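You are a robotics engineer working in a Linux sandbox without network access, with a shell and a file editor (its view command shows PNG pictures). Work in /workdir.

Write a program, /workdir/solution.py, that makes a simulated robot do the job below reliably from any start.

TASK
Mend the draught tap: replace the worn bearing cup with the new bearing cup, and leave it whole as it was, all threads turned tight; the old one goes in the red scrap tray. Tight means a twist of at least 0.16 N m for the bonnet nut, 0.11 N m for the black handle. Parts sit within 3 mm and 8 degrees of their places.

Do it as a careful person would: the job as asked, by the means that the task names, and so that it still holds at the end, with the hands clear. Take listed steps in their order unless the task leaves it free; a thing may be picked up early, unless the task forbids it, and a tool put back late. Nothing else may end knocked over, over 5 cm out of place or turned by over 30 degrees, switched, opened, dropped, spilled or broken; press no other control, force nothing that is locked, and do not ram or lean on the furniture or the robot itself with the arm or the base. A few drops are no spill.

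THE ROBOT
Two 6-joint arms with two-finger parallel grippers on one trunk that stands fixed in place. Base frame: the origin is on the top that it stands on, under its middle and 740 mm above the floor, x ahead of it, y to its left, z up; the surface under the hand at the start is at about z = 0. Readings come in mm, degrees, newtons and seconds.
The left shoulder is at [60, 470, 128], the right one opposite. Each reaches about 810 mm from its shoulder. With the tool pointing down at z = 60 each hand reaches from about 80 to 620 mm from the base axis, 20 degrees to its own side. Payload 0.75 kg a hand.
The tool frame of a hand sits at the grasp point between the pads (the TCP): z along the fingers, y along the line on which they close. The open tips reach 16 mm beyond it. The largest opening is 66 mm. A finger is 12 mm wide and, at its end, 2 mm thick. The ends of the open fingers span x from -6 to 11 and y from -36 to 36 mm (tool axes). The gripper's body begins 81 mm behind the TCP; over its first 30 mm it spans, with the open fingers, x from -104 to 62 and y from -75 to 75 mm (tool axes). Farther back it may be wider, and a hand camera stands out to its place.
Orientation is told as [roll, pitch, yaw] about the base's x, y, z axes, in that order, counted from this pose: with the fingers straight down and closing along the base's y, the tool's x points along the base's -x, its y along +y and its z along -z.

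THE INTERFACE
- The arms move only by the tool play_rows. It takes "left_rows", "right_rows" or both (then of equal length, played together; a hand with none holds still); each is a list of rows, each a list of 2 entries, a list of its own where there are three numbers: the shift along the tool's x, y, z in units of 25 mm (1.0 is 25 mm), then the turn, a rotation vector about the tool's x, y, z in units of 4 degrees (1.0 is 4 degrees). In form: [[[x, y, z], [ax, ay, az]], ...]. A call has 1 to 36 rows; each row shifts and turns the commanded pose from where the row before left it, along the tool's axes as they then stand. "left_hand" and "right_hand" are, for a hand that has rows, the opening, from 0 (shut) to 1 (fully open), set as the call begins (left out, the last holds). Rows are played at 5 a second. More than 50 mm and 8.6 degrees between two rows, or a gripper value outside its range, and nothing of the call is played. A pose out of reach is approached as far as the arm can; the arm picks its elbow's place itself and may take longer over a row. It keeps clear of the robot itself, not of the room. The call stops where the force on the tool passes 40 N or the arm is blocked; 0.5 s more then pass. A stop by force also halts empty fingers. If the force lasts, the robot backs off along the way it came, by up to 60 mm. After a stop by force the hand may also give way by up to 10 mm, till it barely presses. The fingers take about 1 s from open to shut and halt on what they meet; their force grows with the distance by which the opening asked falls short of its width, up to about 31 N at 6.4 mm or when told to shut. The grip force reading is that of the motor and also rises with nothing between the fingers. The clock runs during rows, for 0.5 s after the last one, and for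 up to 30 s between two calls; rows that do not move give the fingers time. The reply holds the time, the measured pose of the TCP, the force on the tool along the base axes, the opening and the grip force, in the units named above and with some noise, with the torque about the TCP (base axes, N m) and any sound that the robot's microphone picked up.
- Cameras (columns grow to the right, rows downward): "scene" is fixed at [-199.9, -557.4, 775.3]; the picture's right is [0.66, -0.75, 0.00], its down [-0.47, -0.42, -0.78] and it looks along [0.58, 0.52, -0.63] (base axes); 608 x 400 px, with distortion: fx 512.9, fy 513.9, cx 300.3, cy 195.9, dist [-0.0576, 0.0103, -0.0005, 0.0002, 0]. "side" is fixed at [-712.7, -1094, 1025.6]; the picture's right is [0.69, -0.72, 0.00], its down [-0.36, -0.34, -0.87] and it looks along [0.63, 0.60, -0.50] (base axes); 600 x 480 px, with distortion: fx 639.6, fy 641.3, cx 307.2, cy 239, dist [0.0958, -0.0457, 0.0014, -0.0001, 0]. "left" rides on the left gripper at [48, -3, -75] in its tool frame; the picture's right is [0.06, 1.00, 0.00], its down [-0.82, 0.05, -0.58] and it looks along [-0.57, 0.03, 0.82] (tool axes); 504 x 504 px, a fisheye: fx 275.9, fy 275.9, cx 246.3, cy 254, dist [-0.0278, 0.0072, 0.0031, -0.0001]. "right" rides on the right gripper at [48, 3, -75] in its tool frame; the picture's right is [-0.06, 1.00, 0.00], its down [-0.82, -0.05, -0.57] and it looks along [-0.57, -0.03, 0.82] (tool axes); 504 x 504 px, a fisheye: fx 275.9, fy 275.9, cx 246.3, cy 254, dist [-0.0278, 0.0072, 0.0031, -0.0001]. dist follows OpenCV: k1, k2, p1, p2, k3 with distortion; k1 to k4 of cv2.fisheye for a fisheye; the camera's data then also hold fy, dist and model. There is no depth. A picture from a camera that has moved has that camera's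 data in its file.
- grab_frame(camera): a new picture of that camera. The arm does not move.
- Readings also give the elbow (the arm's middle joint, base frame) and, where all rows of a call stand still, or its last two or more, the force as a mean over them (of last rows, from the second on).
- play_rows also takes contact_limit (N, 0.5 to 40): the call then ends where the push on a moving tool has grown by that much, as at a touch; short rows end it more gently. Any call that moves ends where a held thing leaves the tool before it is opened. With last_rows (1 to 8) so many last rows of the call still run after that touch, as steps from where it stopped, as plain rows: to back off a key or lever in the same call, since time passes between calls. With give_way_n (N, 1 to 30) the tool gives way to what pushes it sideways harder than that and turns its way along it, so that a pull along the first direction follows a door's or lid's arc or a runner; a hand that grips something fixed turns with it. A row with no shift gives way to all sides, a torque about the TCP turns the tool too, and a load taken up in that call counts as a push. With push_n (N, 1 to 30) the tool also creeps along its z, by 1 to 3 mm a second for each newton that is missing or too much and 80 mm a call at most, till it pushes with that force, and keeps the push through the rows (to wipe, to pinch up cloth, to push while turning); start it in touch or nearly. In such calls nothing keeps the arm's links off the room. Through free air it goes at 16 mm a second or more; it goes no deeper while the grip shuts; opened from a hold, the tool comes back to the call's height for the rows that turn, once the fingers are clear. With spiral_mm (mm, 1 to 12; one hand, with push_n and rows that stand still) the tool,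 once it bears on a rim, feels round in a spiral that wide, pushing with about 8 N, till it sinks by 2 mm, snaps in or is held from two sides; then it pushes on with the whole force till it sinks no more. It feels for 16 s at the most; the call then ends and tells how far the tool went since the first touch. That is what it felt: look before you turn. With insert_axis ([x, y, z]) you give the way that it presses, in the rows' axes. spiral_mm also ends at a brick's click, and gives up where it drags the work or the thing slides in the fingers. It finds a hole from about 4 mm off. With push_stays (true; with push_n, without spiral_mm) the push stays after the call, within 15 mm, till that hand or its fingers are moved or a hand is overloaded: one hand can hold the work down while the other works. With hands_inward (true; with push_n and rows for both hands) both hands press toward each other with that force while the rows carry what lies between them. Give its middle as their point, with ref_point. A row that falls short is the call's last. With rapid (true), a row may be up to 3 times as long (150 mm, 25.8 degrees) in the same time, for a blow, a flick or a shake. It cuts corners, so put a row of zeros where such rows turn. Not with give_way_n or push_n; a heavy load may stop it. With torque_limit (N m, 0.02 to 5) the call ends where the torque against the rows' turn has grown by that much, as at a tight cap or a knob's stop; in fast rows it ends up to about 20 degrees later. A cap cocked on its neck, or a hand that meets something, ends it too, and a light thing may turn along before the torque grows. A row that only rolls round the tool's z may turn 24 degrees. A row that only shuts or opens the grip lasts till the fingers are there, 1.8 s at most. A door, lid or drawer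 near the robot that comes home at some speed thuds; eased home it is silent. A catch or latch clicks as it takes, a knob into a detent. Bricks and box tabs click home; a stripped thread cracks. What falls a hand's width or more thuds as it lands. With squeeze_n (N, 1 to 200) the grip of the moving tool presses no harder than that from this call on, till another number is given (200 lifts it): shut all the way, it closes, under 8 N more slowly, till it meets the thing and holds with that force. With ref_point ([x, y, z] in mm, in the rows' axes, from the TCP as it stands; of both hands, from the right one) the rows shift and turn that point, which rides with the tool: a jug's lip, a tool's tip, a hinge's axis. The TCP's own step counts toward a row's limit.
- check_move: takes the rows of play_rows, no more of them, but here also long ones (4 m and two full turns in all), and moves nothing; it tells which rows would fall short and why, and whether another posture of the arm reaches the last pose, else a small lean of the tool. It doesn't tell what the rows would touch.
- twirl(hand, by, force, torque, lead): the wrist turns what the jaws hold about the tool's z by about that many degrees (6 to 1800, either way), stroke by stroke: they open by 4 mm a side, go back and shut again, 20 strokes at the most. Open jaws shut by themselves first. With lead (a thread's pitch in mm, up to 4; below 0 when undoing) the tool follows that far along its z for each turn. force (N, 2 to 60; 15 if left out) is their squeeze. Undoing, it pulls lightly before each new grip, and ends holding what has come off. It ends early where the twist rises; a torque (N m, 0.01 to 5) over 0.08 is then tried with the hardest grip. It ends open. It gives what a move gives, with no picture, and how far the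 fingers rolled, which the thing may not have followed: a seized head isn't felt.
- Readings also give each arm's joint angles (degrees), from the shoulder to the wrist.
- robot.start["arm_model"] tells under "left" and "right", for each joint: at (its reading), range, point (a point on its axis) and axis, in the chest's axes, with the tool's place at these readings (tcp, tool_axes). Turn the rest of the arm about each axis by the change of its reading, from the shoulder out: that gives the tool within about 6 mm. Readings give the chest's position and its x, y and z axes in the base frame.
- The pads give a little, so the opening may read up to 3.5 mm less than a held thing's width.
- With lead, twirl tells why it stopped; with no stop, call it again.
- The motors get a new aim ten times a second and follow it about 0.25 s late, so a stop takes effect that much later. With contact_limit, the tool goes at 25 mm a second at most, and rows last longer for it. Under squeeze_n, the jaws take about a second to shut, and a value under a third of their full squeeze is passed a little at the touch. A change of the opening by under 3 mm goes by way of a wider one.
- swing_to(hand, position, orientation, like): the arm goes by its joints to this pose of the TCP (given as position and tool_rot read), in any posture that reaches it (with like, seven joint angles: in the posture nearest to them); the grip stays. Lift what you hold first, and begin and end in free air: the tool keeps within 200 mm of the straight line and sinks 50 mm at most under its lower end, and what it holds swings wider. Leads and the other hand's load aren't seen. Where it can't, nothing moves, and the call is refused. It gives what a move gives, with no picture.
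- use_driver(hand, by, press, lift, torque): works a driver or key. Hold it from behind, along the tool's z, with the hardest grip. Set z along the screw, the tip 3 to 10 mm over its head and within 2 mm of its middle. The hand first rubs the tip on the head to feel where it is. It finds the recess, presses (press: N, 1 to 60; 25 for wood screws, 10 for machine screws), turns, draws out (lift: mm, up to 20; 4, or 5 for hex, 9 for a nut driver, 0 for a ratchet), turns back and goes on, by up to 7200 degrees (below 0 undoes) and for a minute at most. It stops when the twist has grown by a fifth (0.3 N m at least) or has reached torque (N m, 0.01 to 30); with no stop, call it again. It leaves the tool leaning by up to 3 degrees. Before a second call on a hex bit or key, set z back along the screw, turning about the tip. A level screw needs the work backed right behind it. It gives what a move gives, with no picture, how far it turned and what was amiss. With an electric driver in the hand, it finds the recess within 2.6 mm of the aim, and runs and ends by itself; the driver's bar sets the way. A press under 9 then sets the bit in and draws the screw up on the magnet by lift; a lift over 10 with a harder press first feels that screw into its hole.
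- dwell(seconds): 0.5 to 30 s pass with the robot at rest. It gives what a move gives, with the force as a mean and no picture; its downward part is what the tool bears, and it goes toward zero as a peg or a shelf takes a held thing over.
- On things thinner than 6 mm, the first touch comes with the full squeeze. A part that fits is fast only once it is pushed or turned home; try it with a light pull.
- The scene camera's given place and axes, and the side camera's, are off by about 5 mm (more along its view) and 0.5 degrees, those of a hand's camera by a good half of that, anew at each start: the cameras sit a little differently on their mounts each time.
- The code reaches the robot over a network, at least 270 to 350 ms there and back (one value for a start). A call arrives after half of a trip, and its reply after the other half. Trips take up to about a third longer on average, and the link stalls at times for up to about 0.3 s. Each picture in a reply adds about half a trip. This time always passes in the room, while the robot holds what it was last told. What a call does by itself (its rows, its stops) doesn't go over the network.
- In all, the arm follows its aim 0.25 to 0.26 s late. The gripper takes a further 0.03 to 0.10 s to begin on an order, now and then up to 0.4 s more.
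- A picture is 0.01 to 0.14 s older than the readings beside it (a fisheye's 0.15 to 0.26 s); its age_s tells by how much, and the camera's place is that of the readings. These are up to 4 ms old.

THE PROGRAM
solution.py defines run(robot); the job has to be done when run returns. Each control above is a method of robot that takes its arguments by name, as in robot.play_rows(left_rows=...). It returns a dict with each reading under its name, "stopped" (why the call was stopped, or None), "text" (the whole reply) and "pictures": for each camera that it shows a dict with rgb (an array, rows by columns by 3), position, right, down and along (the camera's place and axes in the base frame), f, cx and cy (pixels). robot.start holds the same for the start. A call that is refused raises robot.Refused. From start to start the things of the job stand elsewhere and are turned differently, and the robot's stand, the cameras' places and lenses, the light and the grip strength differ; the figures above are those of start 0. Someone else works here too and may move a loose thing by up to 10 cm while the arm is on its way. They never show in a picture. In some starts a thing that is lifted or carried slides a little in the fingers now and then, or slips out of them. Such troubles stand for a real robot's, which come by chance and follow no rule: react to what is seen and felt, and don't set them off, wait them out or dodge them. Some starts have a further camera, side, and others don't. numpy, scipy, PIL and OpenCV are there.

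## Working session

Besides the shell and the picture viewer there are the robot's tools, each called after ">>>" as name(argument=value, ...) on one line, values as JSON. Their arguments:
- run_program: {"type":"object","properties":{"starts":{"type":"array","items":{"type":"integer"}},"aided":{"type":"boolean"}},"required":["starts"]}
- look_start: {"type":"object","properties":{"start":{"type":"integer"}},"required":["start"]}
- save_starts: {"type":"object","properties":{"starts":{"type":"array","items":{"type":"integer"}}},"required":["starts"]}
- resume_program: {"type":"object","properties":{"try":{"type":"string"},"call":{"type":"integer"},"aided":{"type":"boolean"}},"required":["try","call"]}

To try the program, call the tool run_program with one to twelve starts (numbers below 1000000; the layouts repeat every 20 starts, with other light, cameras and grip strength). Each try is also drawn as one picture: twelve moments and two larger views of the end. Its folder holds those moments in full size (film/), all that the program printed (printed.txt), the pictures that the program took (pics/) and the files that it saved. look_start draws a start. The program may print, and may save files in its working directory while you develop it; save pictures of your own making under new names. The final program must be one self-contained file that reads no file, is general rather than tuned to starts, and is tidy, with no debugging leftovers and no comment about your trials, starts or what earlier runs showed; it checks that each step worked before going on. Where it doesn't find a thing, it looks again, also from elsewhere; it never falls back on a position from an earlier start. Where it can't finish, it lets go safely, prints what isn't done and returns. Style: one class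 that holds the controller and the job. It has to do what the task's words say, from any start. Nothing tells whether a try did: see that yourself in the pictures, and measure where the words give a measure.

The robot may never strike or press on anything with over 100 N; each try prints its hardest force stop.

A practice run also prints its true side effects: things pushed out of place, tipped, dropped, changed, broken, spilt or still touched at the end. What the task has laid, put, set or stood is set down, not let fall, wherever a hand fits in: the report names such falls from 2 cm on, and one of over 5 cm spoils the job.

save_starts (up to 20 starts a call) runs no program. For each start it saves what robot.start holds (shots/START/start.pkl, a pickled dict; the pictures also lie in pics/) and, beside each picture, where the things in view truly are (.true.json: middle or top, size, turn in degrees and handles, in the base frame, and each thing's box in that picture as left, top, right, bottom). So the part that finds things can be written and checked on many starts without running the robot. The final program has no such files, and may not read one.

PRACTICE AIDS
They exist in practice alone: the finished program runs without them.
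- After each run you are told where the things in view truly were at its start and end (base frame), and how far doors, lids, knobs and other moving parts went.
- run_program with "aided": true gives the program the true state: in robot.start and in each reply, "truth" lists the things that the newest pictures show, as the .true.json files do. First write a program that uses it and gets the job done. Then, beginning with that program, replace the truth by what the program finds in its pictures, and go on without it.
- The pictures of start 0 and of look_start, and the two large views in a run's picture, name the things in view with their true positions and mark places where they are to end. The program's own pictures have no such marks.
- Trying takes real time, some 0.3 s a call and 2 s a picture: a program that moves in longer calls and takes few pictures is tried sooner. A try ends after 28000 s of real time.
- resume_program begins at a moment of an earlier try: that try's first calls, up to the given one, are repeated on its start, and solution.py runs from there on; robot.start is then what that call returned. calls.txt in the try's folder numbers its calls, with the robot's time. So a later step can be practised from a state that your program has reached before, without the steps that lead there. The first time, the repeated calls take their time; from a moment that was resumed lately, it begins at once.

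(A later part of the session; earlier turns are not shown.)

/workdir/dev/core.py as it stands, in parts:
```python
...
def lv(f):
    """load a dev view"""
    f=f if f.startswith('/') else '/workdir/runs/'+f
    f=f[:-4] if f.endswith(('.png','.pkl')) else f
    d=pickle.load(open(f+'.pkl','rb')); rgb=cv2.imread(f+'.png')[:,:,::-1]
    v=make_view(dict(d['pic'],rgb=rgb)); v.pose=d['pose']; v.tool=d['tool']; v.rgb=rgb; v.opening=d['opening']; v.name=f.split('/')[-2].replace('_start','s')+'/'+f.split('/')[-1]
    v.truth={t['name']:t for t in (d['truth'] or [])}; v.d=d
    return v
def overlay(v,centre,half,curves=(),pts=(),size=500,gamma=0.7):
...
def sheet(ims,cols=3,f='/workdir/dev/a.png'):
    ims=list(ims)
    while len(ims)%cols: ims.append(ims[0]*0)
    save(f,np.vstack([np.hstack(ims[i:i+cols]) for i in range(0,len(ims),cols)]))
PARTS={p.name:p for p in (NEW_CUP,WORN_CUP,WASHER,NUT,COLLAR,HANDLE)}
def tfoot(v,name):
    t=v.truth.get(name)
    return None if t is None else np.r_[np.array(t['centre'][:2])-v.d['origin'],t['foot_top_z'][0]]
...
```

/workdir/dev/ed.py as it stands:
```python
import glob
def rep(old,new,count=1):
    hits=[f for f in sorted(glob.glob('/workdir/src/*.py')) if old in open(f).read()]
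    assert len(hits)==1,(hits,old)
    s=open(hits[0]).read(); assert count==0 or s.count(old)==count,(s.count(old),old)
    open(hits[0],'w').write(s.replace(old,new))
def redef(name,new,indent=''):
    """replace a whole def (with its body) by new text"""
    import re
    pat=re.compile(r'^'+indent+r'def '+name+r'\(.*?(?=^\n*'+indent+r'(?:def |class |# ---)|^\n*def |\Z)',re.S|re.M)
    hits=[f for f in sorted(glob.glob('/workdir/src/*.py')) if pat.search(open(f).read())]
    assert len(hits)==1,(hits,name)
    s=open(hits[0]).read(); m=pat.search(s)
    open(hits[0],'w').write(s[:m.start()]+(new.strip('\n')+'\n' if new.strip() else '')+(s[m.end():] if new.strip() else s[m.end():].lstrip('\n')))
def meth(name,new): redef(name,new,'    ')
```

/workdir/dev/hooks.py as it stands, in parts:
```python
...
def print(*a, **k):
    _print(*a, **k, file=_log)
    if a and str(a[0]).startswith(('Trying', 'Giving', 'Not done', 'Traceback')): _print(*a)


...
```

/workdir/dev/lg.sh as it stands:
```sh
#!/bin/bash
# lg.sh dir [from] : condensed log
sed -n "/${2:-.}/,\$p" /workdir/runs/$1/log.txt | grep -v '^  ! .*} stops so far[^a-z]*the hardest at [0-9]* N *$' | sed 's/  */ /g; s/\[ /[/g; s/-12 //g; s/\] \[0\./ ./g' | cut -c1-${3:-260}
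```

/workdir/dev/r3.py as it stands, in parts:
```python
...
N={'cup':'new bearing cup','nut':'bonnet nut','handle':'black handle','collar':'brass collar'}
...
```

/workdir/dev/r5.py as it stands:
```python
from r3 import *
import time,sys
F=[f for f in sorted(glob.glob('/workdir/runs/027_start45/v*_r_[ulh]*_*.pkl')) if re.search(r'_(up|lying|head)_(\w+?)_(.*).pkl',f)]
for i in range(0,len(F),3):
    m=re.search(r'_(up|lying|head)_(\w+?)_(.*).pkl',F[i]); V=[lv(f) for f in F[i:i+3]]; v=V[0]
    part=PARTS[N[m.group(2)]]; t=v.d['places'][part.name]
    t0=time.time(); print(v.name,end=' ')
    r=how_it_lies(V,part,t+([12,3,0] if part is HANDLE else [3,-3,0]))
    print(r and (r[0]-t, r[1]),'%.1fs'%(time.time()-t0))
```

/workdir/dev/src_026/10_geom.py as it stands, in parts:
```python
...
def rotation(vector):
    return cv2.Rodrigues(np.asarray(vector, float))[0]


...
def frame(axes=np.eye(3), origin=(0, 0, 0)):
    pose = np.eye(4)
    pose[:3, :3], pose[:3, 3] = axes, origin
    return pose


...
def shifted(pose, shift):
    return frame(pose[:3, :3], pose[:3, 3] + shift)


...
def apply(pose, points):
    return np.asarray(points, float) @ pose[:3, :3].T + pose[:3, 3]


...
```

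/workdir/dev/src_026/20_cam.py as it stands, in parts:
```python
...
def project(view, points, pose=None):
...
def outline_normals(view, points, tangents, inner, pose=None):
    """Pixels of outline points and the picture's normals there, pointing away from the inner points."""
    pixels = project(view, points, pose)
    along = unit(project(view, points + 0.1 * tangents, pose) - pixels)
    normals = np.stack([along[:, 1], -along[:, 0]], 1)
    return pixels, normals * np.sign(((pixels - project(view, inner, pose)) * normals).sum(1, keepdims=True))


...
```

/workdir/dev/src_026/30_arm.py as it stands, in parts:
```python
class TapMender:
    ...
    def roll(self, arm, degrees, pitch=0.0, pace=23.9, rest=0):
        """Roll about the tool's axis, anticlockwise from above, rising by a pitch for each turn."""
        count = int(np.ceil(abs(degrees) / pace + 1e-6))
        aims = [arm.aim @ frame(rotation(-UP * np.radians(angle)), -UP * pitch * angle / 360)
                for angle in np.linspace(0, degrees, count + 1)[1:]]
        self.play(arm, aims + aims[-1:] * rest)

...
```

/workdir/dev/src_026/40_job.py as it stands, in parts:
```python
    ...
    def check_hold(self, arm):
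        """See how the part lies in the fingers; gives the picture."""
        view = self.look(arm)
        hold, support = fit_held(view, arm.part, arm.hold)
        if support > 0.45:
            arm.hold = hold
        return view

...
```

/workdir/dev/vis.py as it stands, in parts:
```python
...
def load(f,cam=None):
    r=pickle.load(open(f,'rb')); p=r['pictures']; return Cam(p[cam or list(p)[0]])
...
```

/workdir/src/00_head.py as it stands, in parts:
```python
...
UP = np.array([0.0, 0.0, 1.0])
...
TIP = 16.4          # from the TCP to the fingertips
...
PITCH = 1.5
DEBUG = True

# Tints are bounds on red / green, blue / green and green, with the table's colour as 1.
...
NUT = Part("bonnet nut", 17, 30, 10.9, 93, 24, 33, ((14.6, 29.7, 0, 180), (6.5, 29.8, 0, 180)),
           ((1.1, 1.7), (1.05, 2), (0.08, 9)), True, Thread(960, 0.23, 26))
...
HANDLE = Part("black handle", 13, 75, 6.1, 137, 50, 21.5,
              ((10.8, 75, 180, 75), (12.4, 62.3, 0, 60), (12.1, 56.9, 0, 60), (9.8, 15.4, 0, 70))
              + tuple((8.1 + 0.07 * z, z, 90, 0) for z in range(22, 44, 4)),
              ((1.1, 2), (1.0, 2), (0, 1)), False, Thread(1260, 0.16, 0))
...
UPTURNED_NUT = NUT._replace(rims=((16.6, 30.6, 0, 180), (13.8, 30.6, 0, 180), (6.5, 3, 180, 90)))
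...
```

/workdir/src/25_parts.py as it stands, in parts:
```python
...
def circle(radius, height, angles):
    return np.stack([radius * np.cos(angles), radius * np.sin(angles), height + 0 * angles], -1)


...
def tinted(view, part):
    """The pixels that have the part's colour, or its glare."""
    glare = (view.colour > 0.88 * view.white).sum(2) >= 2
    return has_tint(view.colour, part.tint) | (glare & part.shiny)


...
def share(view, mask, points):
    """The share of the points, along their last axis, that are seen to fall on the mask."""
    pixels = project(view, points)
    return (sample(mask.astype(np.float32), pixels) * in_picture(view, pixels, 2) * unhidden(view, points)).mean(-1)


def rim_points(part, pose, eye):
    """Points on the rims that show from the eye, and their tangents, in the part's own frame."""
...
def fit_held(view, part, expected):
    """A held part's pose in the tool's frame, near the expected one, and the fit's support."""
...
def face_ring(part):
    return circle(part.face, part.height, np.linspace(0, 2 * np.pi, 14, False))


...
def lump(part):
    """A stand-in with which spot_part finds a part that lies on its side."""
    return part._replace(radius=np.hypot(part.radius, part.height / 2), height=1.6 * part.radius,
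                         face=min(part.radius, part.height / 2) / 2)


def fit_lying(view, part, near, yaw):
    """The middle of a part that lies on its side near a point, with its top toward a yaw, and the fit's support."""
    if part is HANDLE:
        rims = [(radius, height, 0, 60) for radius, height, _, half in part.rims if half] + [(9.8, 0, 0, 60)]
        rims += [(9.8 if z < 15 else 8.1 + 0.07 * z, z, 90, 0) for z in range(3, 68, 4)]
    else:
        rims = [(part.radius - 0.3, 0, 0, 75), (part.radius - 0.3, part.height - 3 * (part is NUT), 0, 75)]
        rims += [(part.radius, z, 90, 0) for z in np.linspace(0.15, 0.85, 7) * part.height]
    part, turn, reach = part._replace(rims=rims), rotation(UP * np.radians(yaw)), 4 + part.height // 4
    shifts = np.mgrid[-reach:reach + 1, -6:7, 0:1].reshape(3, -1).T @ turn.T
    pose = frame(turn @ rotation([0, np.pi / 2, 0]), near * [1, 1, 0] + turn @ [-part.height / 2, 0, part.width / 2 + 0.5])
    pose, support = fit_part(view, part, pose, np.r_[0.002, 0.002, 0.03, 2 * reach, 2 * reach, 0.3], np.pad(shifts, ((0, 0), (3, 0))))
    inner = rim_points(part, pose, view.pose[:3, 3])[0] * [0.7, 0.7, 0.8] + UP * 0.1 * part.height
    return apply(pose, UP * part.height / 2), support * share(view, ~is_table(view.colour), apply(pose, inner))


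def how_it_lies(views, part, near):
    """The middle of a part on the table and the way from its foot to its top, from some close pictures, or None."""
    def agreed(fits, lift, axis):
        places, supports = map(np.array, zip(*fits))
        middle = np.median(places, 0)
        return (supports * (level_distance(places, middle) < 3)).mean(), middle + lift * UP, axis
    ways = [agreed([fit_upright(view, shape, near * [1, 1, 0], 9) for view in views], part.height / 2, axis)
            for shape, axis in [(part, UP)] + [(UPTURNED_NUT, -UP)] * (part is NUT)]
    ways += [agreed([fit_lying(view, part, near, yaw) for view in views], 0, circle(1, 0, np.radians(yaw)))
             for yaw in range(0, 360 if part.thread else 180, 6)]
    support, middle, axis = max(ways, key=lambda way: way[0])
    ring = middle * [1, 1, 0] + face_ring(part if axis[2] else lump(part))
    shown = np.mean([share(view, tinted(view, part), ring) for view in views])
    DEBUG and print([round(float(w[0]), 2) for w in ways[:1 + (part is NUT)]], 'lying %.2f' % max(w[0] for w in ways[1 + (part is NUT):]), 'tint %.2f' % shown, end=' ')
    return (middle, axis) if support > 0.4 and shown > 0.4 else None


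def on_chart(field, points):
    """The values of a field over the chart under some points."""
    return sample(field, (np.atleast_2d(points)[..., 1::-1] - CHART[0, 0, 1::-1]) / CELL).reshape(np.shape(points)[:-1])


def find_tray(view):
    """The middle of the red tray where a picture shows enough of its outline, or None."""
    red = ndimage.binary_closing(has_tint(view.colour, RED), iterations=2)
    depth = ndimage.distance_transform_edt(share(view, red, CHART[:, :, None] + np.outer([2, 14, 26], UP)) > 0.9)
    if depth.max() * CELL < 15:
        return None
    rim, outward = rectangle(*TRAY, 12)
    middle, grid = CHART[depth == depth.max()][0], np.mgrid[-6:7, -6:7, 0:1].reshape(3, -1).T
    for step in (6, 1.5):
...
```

```bash
cd /workdir/dev; cat r3.py r4.py; ls ../runs/027_start45/*.png | sed 's/.*\///' | tr '\n' ' '; python3 r5.py
```

```text
from core import *
import re
ims=[]
N={'cup':'new bearing cup','nut':'bonnet nut','handle':'black handle','collar':'brass collar'}
def tmid(v,name):
    t=v.truth.get(name); return t and np.r_[np.array(t['centre'][:2])-v.d['origin'],t['centre'][2]]
if __name__=='__main__':
  for f in sorted(glob.glob('/workdir/runs/027_start45/v*_r_[ulh]*_*.pkl')):
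    m=re.search(r'_(up|lying|head)_(\w+?)_',f)
    if not m: continue
    v=lv(f); t=tmid(v,N[m.group(2)]); v.name=v.name[7:]
    ims.append(overlay(v,project(v,t),{'cup':35,'collar':35,'nut':50,'handle':90}[m.group(2)],size=235))
  sheet(ims,6)
from r3 import *
ims=[]
for f in sorted(glob.glob('/workdir/runs/027_start45/v*_r_head*.pkl'))+sorted(glob.glob('/workdir/runs/027_start45/v*_r_far*.pkl'))[3:27]:
    m=re.search(r'(up|lying|head)_(\w+?)_',f)
    v=lv(f); t=v.d['places'][N[m.group(2)]]+[0,0,10]; v.name=v.name[7:]
    ims.append(overlay(v,project(v,t),{'cup':35,'collar':35,'nut':50,'handle':90}[m.group(2)],size=235))
sheet(ims,6)
chart.png film.png v003_l_orient.png v005_l_orient.png v007_l_orient.png v010_r_orient.png v012_r_orient.png v014_r_orient.png v016_r_study.png v018_r_study.png v020_r_study.png v022_r_study.png v024_r_study.png v026_r_study.png v029_r_reach_round.png v057_r_check_hold.png v070_r_set_down.png v072_r_reach_round.png v083_r_check_hold.png v096_r_set_down.png v098_r_reach_round.png v127_r_check_hold.png v139_r_set_down.png v142_r_close_in.png v148_r_close_in.png v151_r_check_hold.png v153_r_check_hold.png v165_r_set_down.png v167_r_close_in.png v172_r_close_in.png v175_r_check_hold.png v190_r_set_down.png v192_r_up_cup_0.png v194_r_up_cup_0.png v196_r_up_cup_0.png v198_r_farup_cup_0.png v200_r_farup_cup_0.png v202_r_farup_cup_0.png v204_r_tilted.png v209_r_tilted.png v225_r_set_down.png v227_r_lying_cup_0.png v229_r_lying_cup_0.png v231_r_lying_cup_0.png v233_r_farlying_cup_0.png v235_r_farlying_cup_0.png v237_r_farlying_cup_0.png v239_r_tilted.png v245_r_tilted.png v260_r_set_down.png v262_r_head_cup_-180.png v264_r_head_cup_-180.png v266_r_head_cup_-180.png v268_r_farhead_cup_-180.png v270_r_farhead_cup_-180.png v272_r_farhead_cup_-180.png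 v274_r_tilted.png v280_r_tilted.png v295_r_set_down.png v297_r_lying_cup_179.png v299_r_lying_cup_179.png v301_r_lying_cup_179.png v303_r_farlying_cup_179.png v305_r_farlying_cup_179.png v307_r_farlying_cup_179.png v309_r_tilted.png v315_r_tilted.png v330_r_set_down.png v332_r_close_in.png v340_r_close_in.png v343_r_check_hold.png v346_r_check_hold.png v358_r_set_down.png v360_r_close_in.png v365_r_close_in.png v368_r_check_hold.png v381_r_set_down.png v383_r_up_nut_0.png v385_r_up_nut_0.png v387_r_up_nut_0.png v389_r_farup_nut_0.png v391_r_farup_nut_0.png v393_r_farup_nut_0.png v395_r_tilted.png v402_r_tilted.png v417_r_set_down.png v419_r_lying_nut_0.png v421_r_lying_nut_0.png v423_r_lying_nut_0.png v425_r_farlying_nut_0.png v427_r_farlying_nut_0.png v429_r_farlying_nut_0.png v431_r_tilted.png v438_r_tilted.png v455_r_set_down.png v457_r_head_nut_180.png v459_r_head_nut_180.png v461_r_head_nut_180.png v463_r_farhead_nut_180.png v465_r_farhead_nut_180.png v467_r_farhead_nut_180.png v469_r_tilted.png v474_r_tilted.png v489_r_set_down.png v491_r_lying_nut_179.png v493_r_lying_nut_179.png v495_r_lying_nut_179.png v497_r_farlying_nut_179.png v499_r_farlying_nut_179.png v501_r_farlying_nut_179.png v503_r_tilted.png v508_r_tilted.png v525_r_set_down.png v527_r_close_in.png v534_r_close_in.png v537_r_check_hold.png v539_r_check_hold.png v551_r_set_down.png v553_r_close_in.png v560_r_close_in.png v563_r_check_hold.png v578_r_set_down.png v580_r_tilted.png v585_r_tilted.png v601_r_set_down.png v603_r_lying_handle_-1.png v605_r_lying_handle_-1.png v607_r_lying_handle_-1.png v609_r_farlying_handle_-1.png v611_r_farlying_handle_-1.png v613_r_farlying_handle_-1.png v615_r_tilted.png v621_r_tilted.png v636_r_set_down.png v638_r_close_in.png v644_r_close_in.png v647_r_check_hold.png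 v649_r_check_hold.png v662_r_set_down.png v664_r_close_in.png v669_r_close_in.png v672_r_check_hold.png v686_r_set_down.png v688_r_up_collar_0.png v690_r_up_collar_0.png v692_r_up_collar_0.png v694_r_farup_collar_0.png v696_r_farup_collar_0.png v698_r_farup_collar_0.png v700_r_tilted.png 027s45/v192_r_up_cup_0 [0.85] lying 0.50 tint 1.00 (array([-0.46,  1.14,  8.43]), array([0., 0., 1.])) 6.2s
027s45/v227_r_lying_cup_0 [0.42] lying 0.90 tint 1.00 (array([ 0.  , -0.49,  8.88]), array([0.99, 0.1 , 0.  ])) 5.0s
027s45/v262_r_head_cup_-180 [0.89] lying 0.55 tint 1.00 (array([ 1.49, -0.75,  8.46]), array([0., 0., 1.])) 5.4s
027s45/v297_r_lying_cup_179 [0.35] lying 0.92 tint 1.00 (array([-1.08, -0.73,  8.88]), array([0.99, 0.1 , 0.  ])) 6.3s
027s45/v383_r_up_nut_0 [0.75, 0.51] lying 0.43 tint 0.92 (array([-1.21,  1.01, 15.3 ]), array([0., 0., 1.])) 18.9s
027s45/v419_r_lying_nut_0 [0.5, 0.29] lying 0.47 tint 0.95 (array([-2.48, -2.13, 14.97]), array([0., 0., 1.])) 19.4s
027s45/v457_r_head_nut_180 [0.49, 0.69] lying 0.40 tint 0.94 (array([-0.63, -0.02, 14.56]), array([-0., -0., -1.])) 18.8s
027s45/v491_r_lying_nut_179 [0.34, 0.32] lying 0.63 tint 1.00 (array([-1.45, -0.74, 17.12]), array([-1.,  0.,  0.])) 19.4s
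027s45/v603_r_lying_handle_-1 [0.11] lying 0.81 tint 0.98 (array([-0.38,  0.04, 11.59]), array([1., 0., 0.])) 34.8s
027s45/v688_r_up_collar_0 [0.77] lying 0.50 tint 1.00 (array([-0.78,  1.12,  6.06]), array([0., 0., 1.])) 5.8s
```

```bash
cd /workdir/dev; cat > r6.py <<'E'
from r3 import *
ims=[]
for f in sorted(glob.glob('/workdir/runs/027_start45/v*_r_[ulh]*_nut_*.pkl')):
    if 'far' in f: continue
    v=lv(f); t=v.d['places']['bonnet nut']+[0,0,16]; v.name=v.name[7:]
    ims.append(overlay(v,project(v,t),50,size=330))
sheet(ims,3)
E
python3 r6.py
```

```text
(no output)
```

View /workdir/dev/a.png

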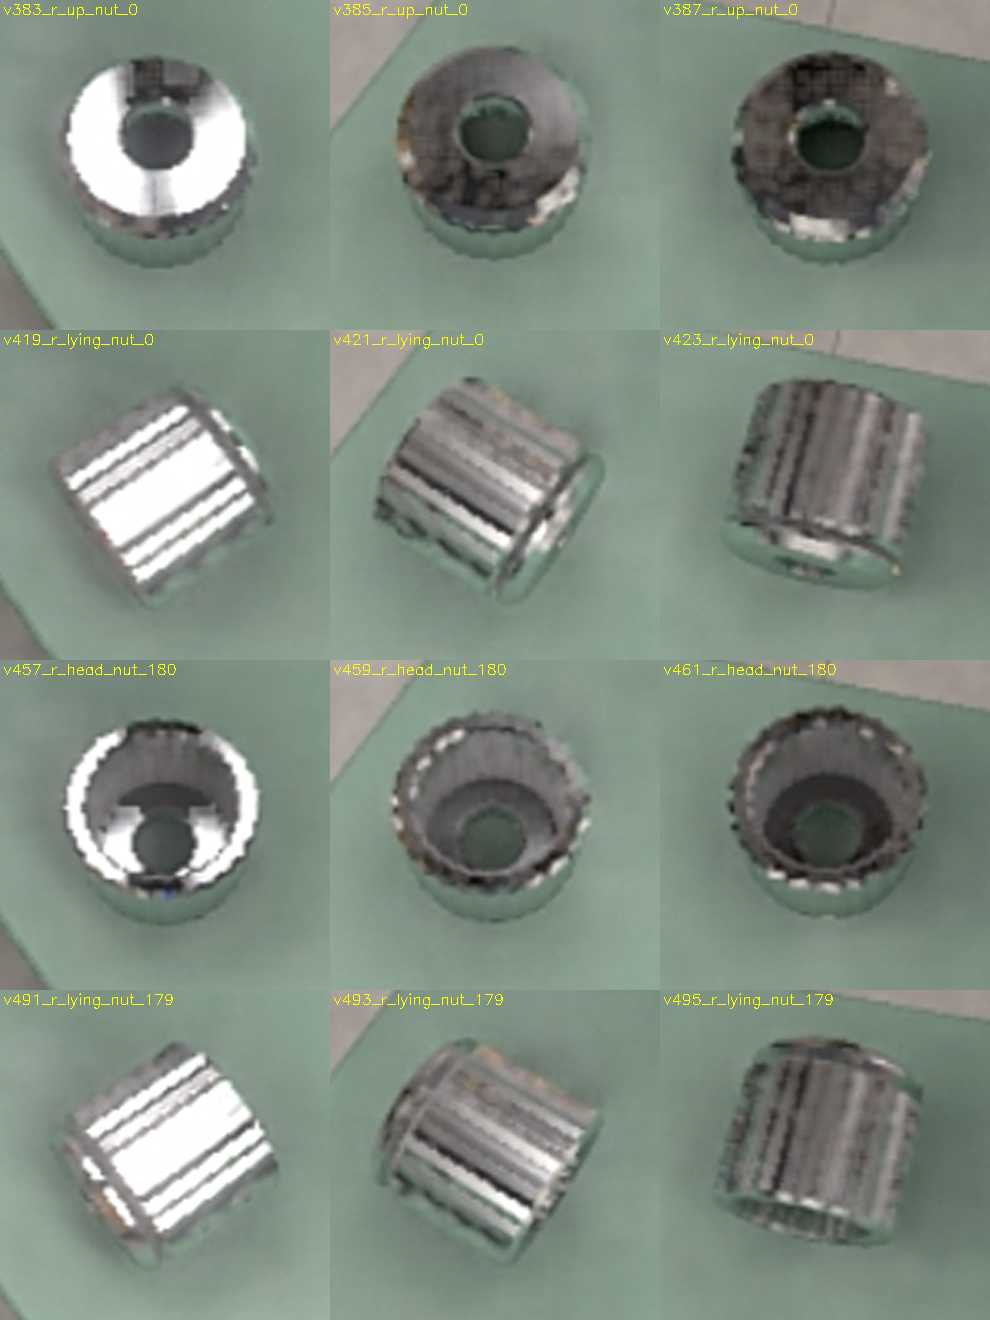

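```bash
cd /workdir/dev; cat > e3.py <<'E'
from ed import *
redef('fit_lying','''
def grain(view):
    """How clearly each pixel lies on an edge, and which way that faces: a complex number of twice the angle."""
    down, right = (ndimage.gaussian_filter(np.sqrt(view.colour), (0.7, 0.7, 0), order) for order in np.eye(3, dtype=int)[:2])
    squares = (right + 1j * down) ** 2
    return ndimage.gaussian_filter(squares.sum(2), 0.7) / (ndimage.gaussian_filter(np.abs(squares).sum(2), 0.7) + EPS)


def lying(part):
    """The part with the rims that show when it lies on its side."""
    if part is HANDLE:
        rims = [(radius, height, 0, 60) for radius, height, _, half in part.rims if half] + [(9.8, 0, 0, 60)]
        return part._replace(rims=rims + [(9.8 if z < 15 else 8.1 + 0.07 * z, z, 90, 0) for z in range(3, 68, 4)])
    ends = [(16.8, 0), (16.8, 25.5), (15, 30)] if part is NUT else [(part.radius - 0.3, z) for z in (0, part.height)]
    flanks = [(part.radius, z, 90, 0) for z in np.linspace(0.15, 0.8, 8) * part.height]
    return part._replace(rims=[(radius, z, 0, 65) for radius, z in ends] + flanks)
''')
redef('how_it_lies','''
def how_it_lies(views, part, near):
    """The middle of a part on the table and the way from its foot to its top, from some close pictures, or None."""
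    ways = [(part, np.eye(3), UP)] + [(UPTURNED_NUT, np.eye(3), -UP)] * (part is NUT)
    for yaw in np.radians(np.arange(0, 360 if part.thread else 180, 6)):
        axes = rotation(UP * yaw) @ rotation([0, np.pi / 2, 0])
        ways.append((lying(part), axes, circle(1, 0, yaw)))
    grains, best = [grain(view) for view in views], (0.3, None, None)
    ALL = []
    for shape, axes, axis in ways:
        reach = 10 if axis[2] else 5 + part.height // 4
        middles = near * [1, 1, 0] + UP * (part.height if axis[2] else part.width + 1) / 2
        middles = middles + np.mgrid[-reach:reach + 1, -10:11].reshape(2, -1).T @ (axes[:, :2] if axis[2] else axes[:, :0:-1]).T
        pose, scores = frame(axes, middles.mean(0) - axes[:, 2] * part.height / 2), 0
        for view, field in zip(views, grains):
            points, tangents = rim_points(shape, pose, view.pose[:3, 3])
            placed = apply(pose, points)
            facing = outline_normals(view, placed, tangents @ axes.T, apply(pose, points * UP))[1] @ [1, 1j]
            columns, rows = np.clip(project(view, placed + (middles - middles.mean(0))[:, None]).round().astype(int).T, 0, len(field) - 1)
            scores = scores + (field[rows, columns].T / facing ** 2).real.mean(1) / len(views)
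        ALL.append(scores.max())
        best = max(best, (scores.max(), middles[scores.argmax()], axis), key=lambda way: way[0])
    _, middle, axis = best
    k = 1 + (part is NUT); L = np.array(ALL[k:])
    DEBUG and print(np.round(ALL[:k], 2), 'lying %.2f' % L.max(), 'flipped %.2f' % np.roll(L, len(L) // 2 - L.argmax() + 2)[:5].max() if part.thread else '', end=' ')
    if middle is None:
        return None
    ring = middle * [1, 1, 0] + face_ring(part if axis[2] else lump(part))
    return (middle, axis) if np.mean([share(view, tinted(view, part), ring) for view in views]) > 0.4 else None
''')
rep('DEBUG = True','DEBUG = True\nEPS = 2e-4')
E
python3 e3.py; cat > r5.py <<'E'
from r3 import *
import core
import time,sys
F=[f for f in sorted(glob.glob('/workdir/runs/027_start45/v*_r_[ulh]*_*.pkl')) if re.search(r'_(up|lying|head)_(\w+?)_(.*).pkl',f)]
for core.EPS in map(float,sys.argv[1:]):
  for i in range(0,len(F),3):
    m=re.search(r'_(up|lying|head)_(\w+?)_(.*).pkl',F[i]); V=[lv(f) for f in F[i:i+3]]; v=V[0]
    part=PARTS[N[m.group(2)]]; t=v.d['places'][part.name]
    t0=time.time(); print(v.name,end=' ')
    r=how_it_lies(V,part,t+([12,3,0] if part is HANDLE else [3,-3,0]))
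    print(r and (r[0]-t, r[1]),'%.1fs'%(time.time()-t0))
E
python3 r5.py 5e-5 2e-4 1e-3
```

```text
027s45/v192_r_up_cup_0 [0.85] lying 0.60  (array([-1. ,  1. ,  8.5]), array([0., 0., 1.])) 1.5s
027s45/v227_r_lying_cup_0 [0.57] lying 0.87  (array([0., 0., 9.]), array([1., 0., 0.])) 1.3s
027s45/v262_r_head_cup_-180 [0.83] lying 0.58  (array([ 1. , -1. ,  8.5]), array([0., 0., 1.])) 1.3s
027s45/v297_r_lying_cup_179 [0.57] lying 0.91  (array([-1., -1.,  9.]), array([1., 0., 0.])) 1.4s
027s45/v383_r_up_nut_0 [0.59 0.44] lying 0.35 flipped 0.31 (array([-1.,  1., 15.]), array([0., 0., 1.])) 5.7s
027s45/v419_r_lying_nut_0 [0.31 0.35] lying 0.49 flipped 0.46 (array([ 0.,  0., 17.]), array([1., 0., 0.])) 5.6s
027s45/v457_r_head_nut_180 [0.43 0.62] lying 0.41 flipped 0.36 (array([-1.,  0., 15.]), array([-0., -0., -1.])) 5.5s
027s45/v491_r_lying_nut_179 [0.3  0.34] lying 0.51 flipped 0.42 (array([-1., -1., 17.]), array([-1.,  0.,  0.])) 5.4s
027s45/v603_r_lying_handle_-1 [0.11] lying 0.65 flipped 0.36 (array([ 0.  ,  0.  , 11.25]), array([1., 0., 0.])) 12.3s
027s45/v688_r_up_collar_0 [0.94] lying 0.43  (array([-1.,  1.,  6.]), array([0., 0., 1.])) 1.5s
027s45/v192_r_up_cup_0 [0.83] lying 0.57  (array([-1. ,  1. ,  8.5]), array([0., 0., 1.])) 1.5s
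027s45/v227_r_lying_cup_0 [0.54] lying 0.87  (array([0., 0., 9.]), array([1., 0., 0.])) 1.4s
027s45/v262_r_head_cup_-180 [0.81] lying 0.57  (array([ 1. , -1. ,  8.5]), array([0., 0., 1.])) 1.7s
027s45/v297_r_lying_cup_179 [0.56] lying 0.90  (array([-1., -1.,  9.]), array([1., 0., 0.])) 1.5s
027s45/v383_r_up_nut_0 [0.58 0.42] lying 0.31 flipped 0.28 (array([-1.,  1., 15.]), array([0., 0., 1.])) 6.3s
027s45/v419_r_lying_nut_0 [0.31 0.32] lying 0.48 flipped 0.43 (array([ 0.,  0., 17.]), array([1., 0., 0.])) 6.0s
027s45/v457_r_head_nut_180 [0.41 0.61] lying 0.38 flipped 0.35 (array([-1.,  0., 15.]), array([-0., -0., -1.])) 6.4s
027s45/v491_r_lying_nut_179 [0.29 0.31] lying 0.49 flipped 0.40 (array([-1., -1., 17.]), array([-1.,  0.,  0.])) 6.1s
027s45/v603_r_lying_handle_-1 [0.1] lying 0.64 flipped 0.34 (array([ 0.  ,  0.  , 11.25]), array([1., 0., 0.])) 12.0s
027s45/v688_r_up_collar_0 [0.94] lying 0.42  (array([-1.,  1.,  6.]), array([0., 0., 1.])) 1.6s
027s45/v192_r_up_cup_0 [0.78] lying 0.53  (array([-1. ,  1. ,  8.5]), array([0., 0., 1.])) 1.6s
027s45/v227_r_lying_cup_0 [0.49] lying 0.85  (array([0., 0., 9.]), array([1., 0., 0.])) 1.5s
027s45/v262_r_head_cup_-180 [0.76] lying 0.53  (array([ 1. , -1. ,  8.5]), array([0., 0., 1.])) 1.6s
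027s45/v297_r_lying_cup_179 [0.51] lying 0.89  (array([-1., -1.,  9.]), array([1., 0., 0.])) 1.5s
027s45/v383_r_up_nut_0 [0.55 0.37] lying 0.26 flipped 0.23 (array([-1.,  1., 15.]), array([0., 0., 1.])) 5.9s
027s45/v419_r_lying_nut_0 [0.28 0.27] lying 0.43 flipped 0.36 (array([ 0.,  0., 17.]), array([1., 0., 0.])) 6.3s
027s45/v457_r_head_nut_180 [0.39 0.58] lying 0.33 flipped 0.31 (array([-1.,  0., 15.]), array([-0., -0., -1.])) 6.2s
027s45/v491_r_lying_nut_179 [0.27 0.28] lying 0.44 flipped 0.35 (array([-1., -1., 17.]), array([-1.,  0.,  0.])) 6.3s
027s45/v603_r_lying_handle_-1 [0.1] lying 0.62 flipped 0.30 (array([ 0.  ,  0.  , 11.25]), array([1., 0., 0.])) 12.4s
027s45/v688_r_up_collar_0 [0.91] lying 0.40  (array([-1.,  1.,  6.]), array([0., 0., 1.])) 1.5s
```

```bash
cd /workdir/dev; cat > r7.py <<'E'
from core import *
for f in sorted(glob.glob('/workdir/runs/02[4-7]*/v*check_hold.pkl')):
    d=pickle.load(open(f,'rb'))
    if d['part'] not in ('black handle','bonnet nut'): continue
    v=lv(f); part=PARTS[d['part']]; t=tfoot(v,part.name)
    out=[fit_held(v,part,shifted(d['hold'],UP*s)) for s in np.arange(0,part.height-part.grip+TIP,12)]
    print(v.name,part.name[-6:],'exp %.0f'%d['hold'][2,3],'true',None if t is None else '%.0f'%apply(np.linalg.inv(v.tool),t)[2],' '.join('%.0f:%.2f'%(h[2,3],s) for h,s in out))
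E
python3 r7.py; ./lg.sh 026_start38 . 200 | grep -n -A12 'take_off.*handle' | head -50
```

```text
024s13/v059_l_check_hold handle exp 45 true 44 45:0.81 53:0.49 70:0.41 82:0.46
024s13/v128_l_check_hold et nut exp 24 true 23 23:0.76 32:0.42
024s13/v333_l_check_hold et nut exp 22 true 24 22:0.91 29:0.47
024s13/v335_l_check_hold et nut exp 22 true 28 26:0.86 27:0.87
024s2/v059_l_check_hold handle exp 48 true 53 53:0.85 53:0.85 71:0.35 83:0.42
024s2/v124_l_check_hold et nut exp 27 true 24 22:0.85 39:0.33
024s2/v331_l_check_hold et nut exp 24 true 25 23:0.85 27:0.67
024s2/v333_l_check_hold et nut exp 23 true 25 23:0.88 24:0.88
024s2/v446_l_check_hold handle exp 50 true 49 51:0.81 59:0.43 75:0.50 86:0.47
024s2/v448_l_check_hold handle exp 51 true 50 51:0.80 60:0.52 74:0.49 85:0.43
024s3/v058_r_check_hold handle exp 51 true 55 55:0.90 55:0.91 73:0.41 89:0.47
024s3/v124_r_check_hold et nut exp 25 true 23 21:0.77 37:0.52
024s3/v285_r_check_hold et nut exp 22 true 23 22:0.83 25:0.75
024s3/v287_r_check_hold et nut exp 22 true 24 22:0.80 24:0.71
024s3/v398_r_check_hold handle exp 50 true 51 50:0.91 58:0.46 76:0.38 83:0.39
024s3/v400_r_check_hold handle exp 50 true 50 50:0.87 56:0.49 75:0.42 87:0.50
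024s4/v059_l_check_hold handle exp 49 true 51 51:0.87 58:0.56 74:0.43 86:0.49
024s4/v125_l_check_hold et nut exp 26 true 23 21:0.85 39:0.45
024s4/v334_l_check_hold et nut exp 21 true 22 21:0.85 24:0.74
024s4/v336_l_check_hold et nut exp 21 true 22 21:0.92 24:0.72
024s4/v447_l_check_hold handle exp 51 true 50 51:0.87 60:0.47 76:0.43 86:0.42
024s4/v449_l_check_hold handle exp 51 true 51 51:0.78 58:0.62 73:0.37 88:0.35
025s11/v058_l_check_hold handle exp 47 true 49 50:0.84 55:0.59 71:0.39 84:0.48
025s13/v059_l_check_hold handle exp 48 true 44 44:0.79 55:0.49 73:0.39 84:0.50
026s20/v059_l_check_hold handle exp 49 true 52 53:0.86 56:0.56 75:0.41 86:0.45
026s20/v171_l_check_hold et nut exp 22 true 18 17:0.81 34:0.28
026s20/v381_l_check_hold et nut exp 23 true 24 23:0.83 28:0.51
026s20/v383_l_check_hold et nut exp 23 true 24 23:0.89 24:0.86
026s20/v494_l_check_hold handle exp 50 true 50 51:0.90 58:0.48 75:0.48 87:0.44
026s20/v496_l_check_hold handle exp 51 true 50 51:0.94 57:0.61 74:0.46 86:0.41
026s29/v056_r_check_hold handle exp 50 true 54 53:0.90 57:0.59 75:0.36 86:0.41
026s29/v123_r_check_hold et nut exp 25 true 23 20:0.76 33:0.40
026s29/v282_r_check_hold et nut exp 22 true 21 20:0.77 24:0.67
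026s29/v284_r_check_hold et nut exp 20 true 22 20:0.83 21:0.78
026s29/v389_r_check_hold handle exp 50 true 49 50:0.89 57:0.58 77:0.37 84:0.38
026s29/v391_r_check_hold handle exp 50 true 49 50:0.85 57:0.55 74:0.48 85:0.41
026s30/v059_l_check_hold handle exp 50 true 50 51:0.90 57:0.57 74:0.47 86:0.47
026s30/v167_l_check_hold et nut exp 21 true 16 15:0.85 29:0.47
026s30/v396_l_check_hold et nut exp 24 true 24 23:0.85 27:0.67
026s30/v398_l_check_hold et nut exp 23 true 24 23:0.92 25:0.67
026s30/v511_l_check_hold handle exp 49 true 49 49:0.90 57:0.46 74:0.44 84:0.40
026s30/v513_l_check_hold handle exp 49 true 49 49:0.82 58:0.55 73:0.37 87:0.34
026s34/v058_l_check_hold handle exp 50 true 53 53:0.85 59:0.54 77:0.42 87:0.42
026s34/v127_l_check_hold et nut exp 25 true 20 20:0.76 36:0.36
026s34/v309_l_check_hold et nut exp 23 true 24 23:0.76 26:0.70
026s34/v311_l_check_hold et nut exp 23 true 24 23:0.94 23:0.94
026s34/v422_l_check_hold handle exp 51 true 50 51:0.76 59:0.53 76:0.44 89:0.37
026s34/v424_l_check_hold handle exp 51 true 51 51:0.85 59:0.59 76:0.39 85:0.33
026s36/v063_l_check_hold handle exp 50 true 55 55:0.90 56:0.90 72:0.38 86:0.44
026s36/v130_l_check_hold et nut exp 23 true 19 18:0.77 36:0.44
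026s36/v292_l_check_hold et nut exp 23 true 24 22:0.81 24:0.78
026s36/v294_l_check_hold et nut exp 22 true 24 24:0.90 24:0.89
026s36/v402_l_check_hold handle exp 48 true 50 51:0.85 53:0.67 73:0.42 82:0.46
026s36/v404_l_check_hold handle exp 51 true 51 51:0.82 58:0.63 75:0.38 85:0.42
026s37/v060_l_check_hold handle exp 50 true 53 53:0.83 55:0.56 75:0.42 88:0.46
026s37/v132_l_check_hold et nut exp 23 true 18 17:0.76 33:0.36
026s37/v313_l_check_hold et nut exp 22 true 23 22:0.81 23:0.80
026s37/v315_l_check_hold et nut exp 22 true 23 22:0.94 23:0.93
026s37/v434_l_check_hold handle exp 49 true 50 50:0.84 57:0.55 73:0.43 86:0.45
026s37/v436_l_check_hold handle exp 50 true 49 50:0.90 56:0.62 74:0.44 85:0.47
026s38/v059_l_check_hold handle exp 50 true 53 53:0.82 55:0.64 76:0.44 86:0.44
026s38/v066_l_check_hold handle exp 53 true 89 52:0.36 67:0.38 78:0.46 90:0.62
026s38/v106_l_check_hold handle exp 51 true 52 53:0.88 58:0.57 77:0.45 86:0.50
026s38/v108_l_check_hold handle exp 53 true 53 53:0.88 60:0.54 77:0.47 90:0.50
026s38/v173_l_check_hold et nut exp 25 true 20 20:0.82 38:0.53
026s38/v337_l_check_hold et nut exp 24 true 24 24:0.78 25:0.79
026s38/v339_l_check_hold et nut exp 24 true 25 24:0.93 24:0.92
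026s38/v449_l_check_hold handle exp 50 true 50 50:0.85 57:0.54 74:0.42 86:0.46
026s38/v451_l_check_hold handle exp 50 true 50 50:0.88 59:0.66 74:0.40 87:0.45
026s39/v057_l_check_hold handle exp 51 true 55 55:0.86 55:0.87 75:0.45 84:0.48
026s39/v124_l_check_hold et nut exp 25 true 22 21:0.85 36:0.29
026s39/v336_l_check_hold et nut exp 24 true 24 23:0.86 24:0.84
026s39/v338_l_check_hold et nut exp 23 true 25 23:0.90 24:0.92
026s39/v448_l_check_hold handle exp 51 true 51 51:0.86 58:0.56 77:0.46 88:0.46
026s39/v450_l_check_hold handle exp 51 true 51 51:0.86 62:0.56 75:0.43 87:0.43
027s27/v057_l_check_hold handle exp 51 true 54 55:0.90 55:0.90 75:0.45 86:0.48
027s27/v125_l_check_hold et nut exp 24 true 21 20:0.88 36:0.35
027s45/v057_r_check_hold handle exp 51 true 54 54:0.90 56:0.67 76:0.48 88:0.47
027s45/v127_r_check_hold et nut exp 23 true 18 17:0.83 32:0.45
027s45/v368_r_check_hold et nut exp 23 true 24 23:0.86 24:0.83
027s45/v537_r_check_hold et nut exp 21 true 23 20:0.87 34:0.45
027s45/v539_r_check_hold et nut exp 20 true 22 20:0.87 21:0.83
027s45/v563_r_check_hold handle exp 49 true 49 49:0.86 56:0.57 73:0.48 87:0.54
027s45/v647_r_check_hold handle exp 49 true 50 49:0.86 57:0.52 75:0.49 87:0.50
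027s45/v649_r_check_hold handle exp 49 true 49 49:0.84 57:0.57 73:0.46 86:0.46
5: take_off [27 t=58] black handle
6- grip black handle open 21.2 force 32.3 hold [-0.2 0. 49.9] crept [0.2 -0.2 0.1]
7- stroke [-0.2 0.5 188.5] Tz -0.07 open 20.9
8- stroke [0.2 0.9 190.5] Tz -0.07 open 20.9
9- stroke [-0.2 0.6 192.6] Tz -0.09 open 21.4
10- stroke [-0.1 0.7 193.6] Tz -0.07 open 20.9
11- stroke [-1. 0.8 196. ] Tz -0.08 open 21.2
12- put_aside [56 t=137] left
13- held black handle sup 0.82 exp [-0.2 0. 49.9] fit [-0.5 0.1 52.7] tilt 0.4 true [-1.2 -1.2 52.8] tilt 1
14- set_down [59 t=147] left [-125. 115. 0.] -60
15- ! [63 t=162.5] {} stopped in row 6 (left hand): the force on the tool passed its limit at 45 N (the readings are from after the stop); the commanded pose is now the measured one
16- at [-122. 110.7 87.4] open 23.2 ff 32.3 F [-0.2, -0.8, 1.5] T [-0.05, -0.1, 0.05] {'name': 'black handle', 'centre': [223.0, 180.0, 38.0], 'size': [26.0, 26.0, 75.0], 'yaw': -47.0, 'tilt': 2, 'foot_t
17-Trying again: the left arm was stopped: stopped in row 6 (left hand): the force on the tool passed its limit at 45 N (the readings are from after the stop); the commanded pose is now the measured one.
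```

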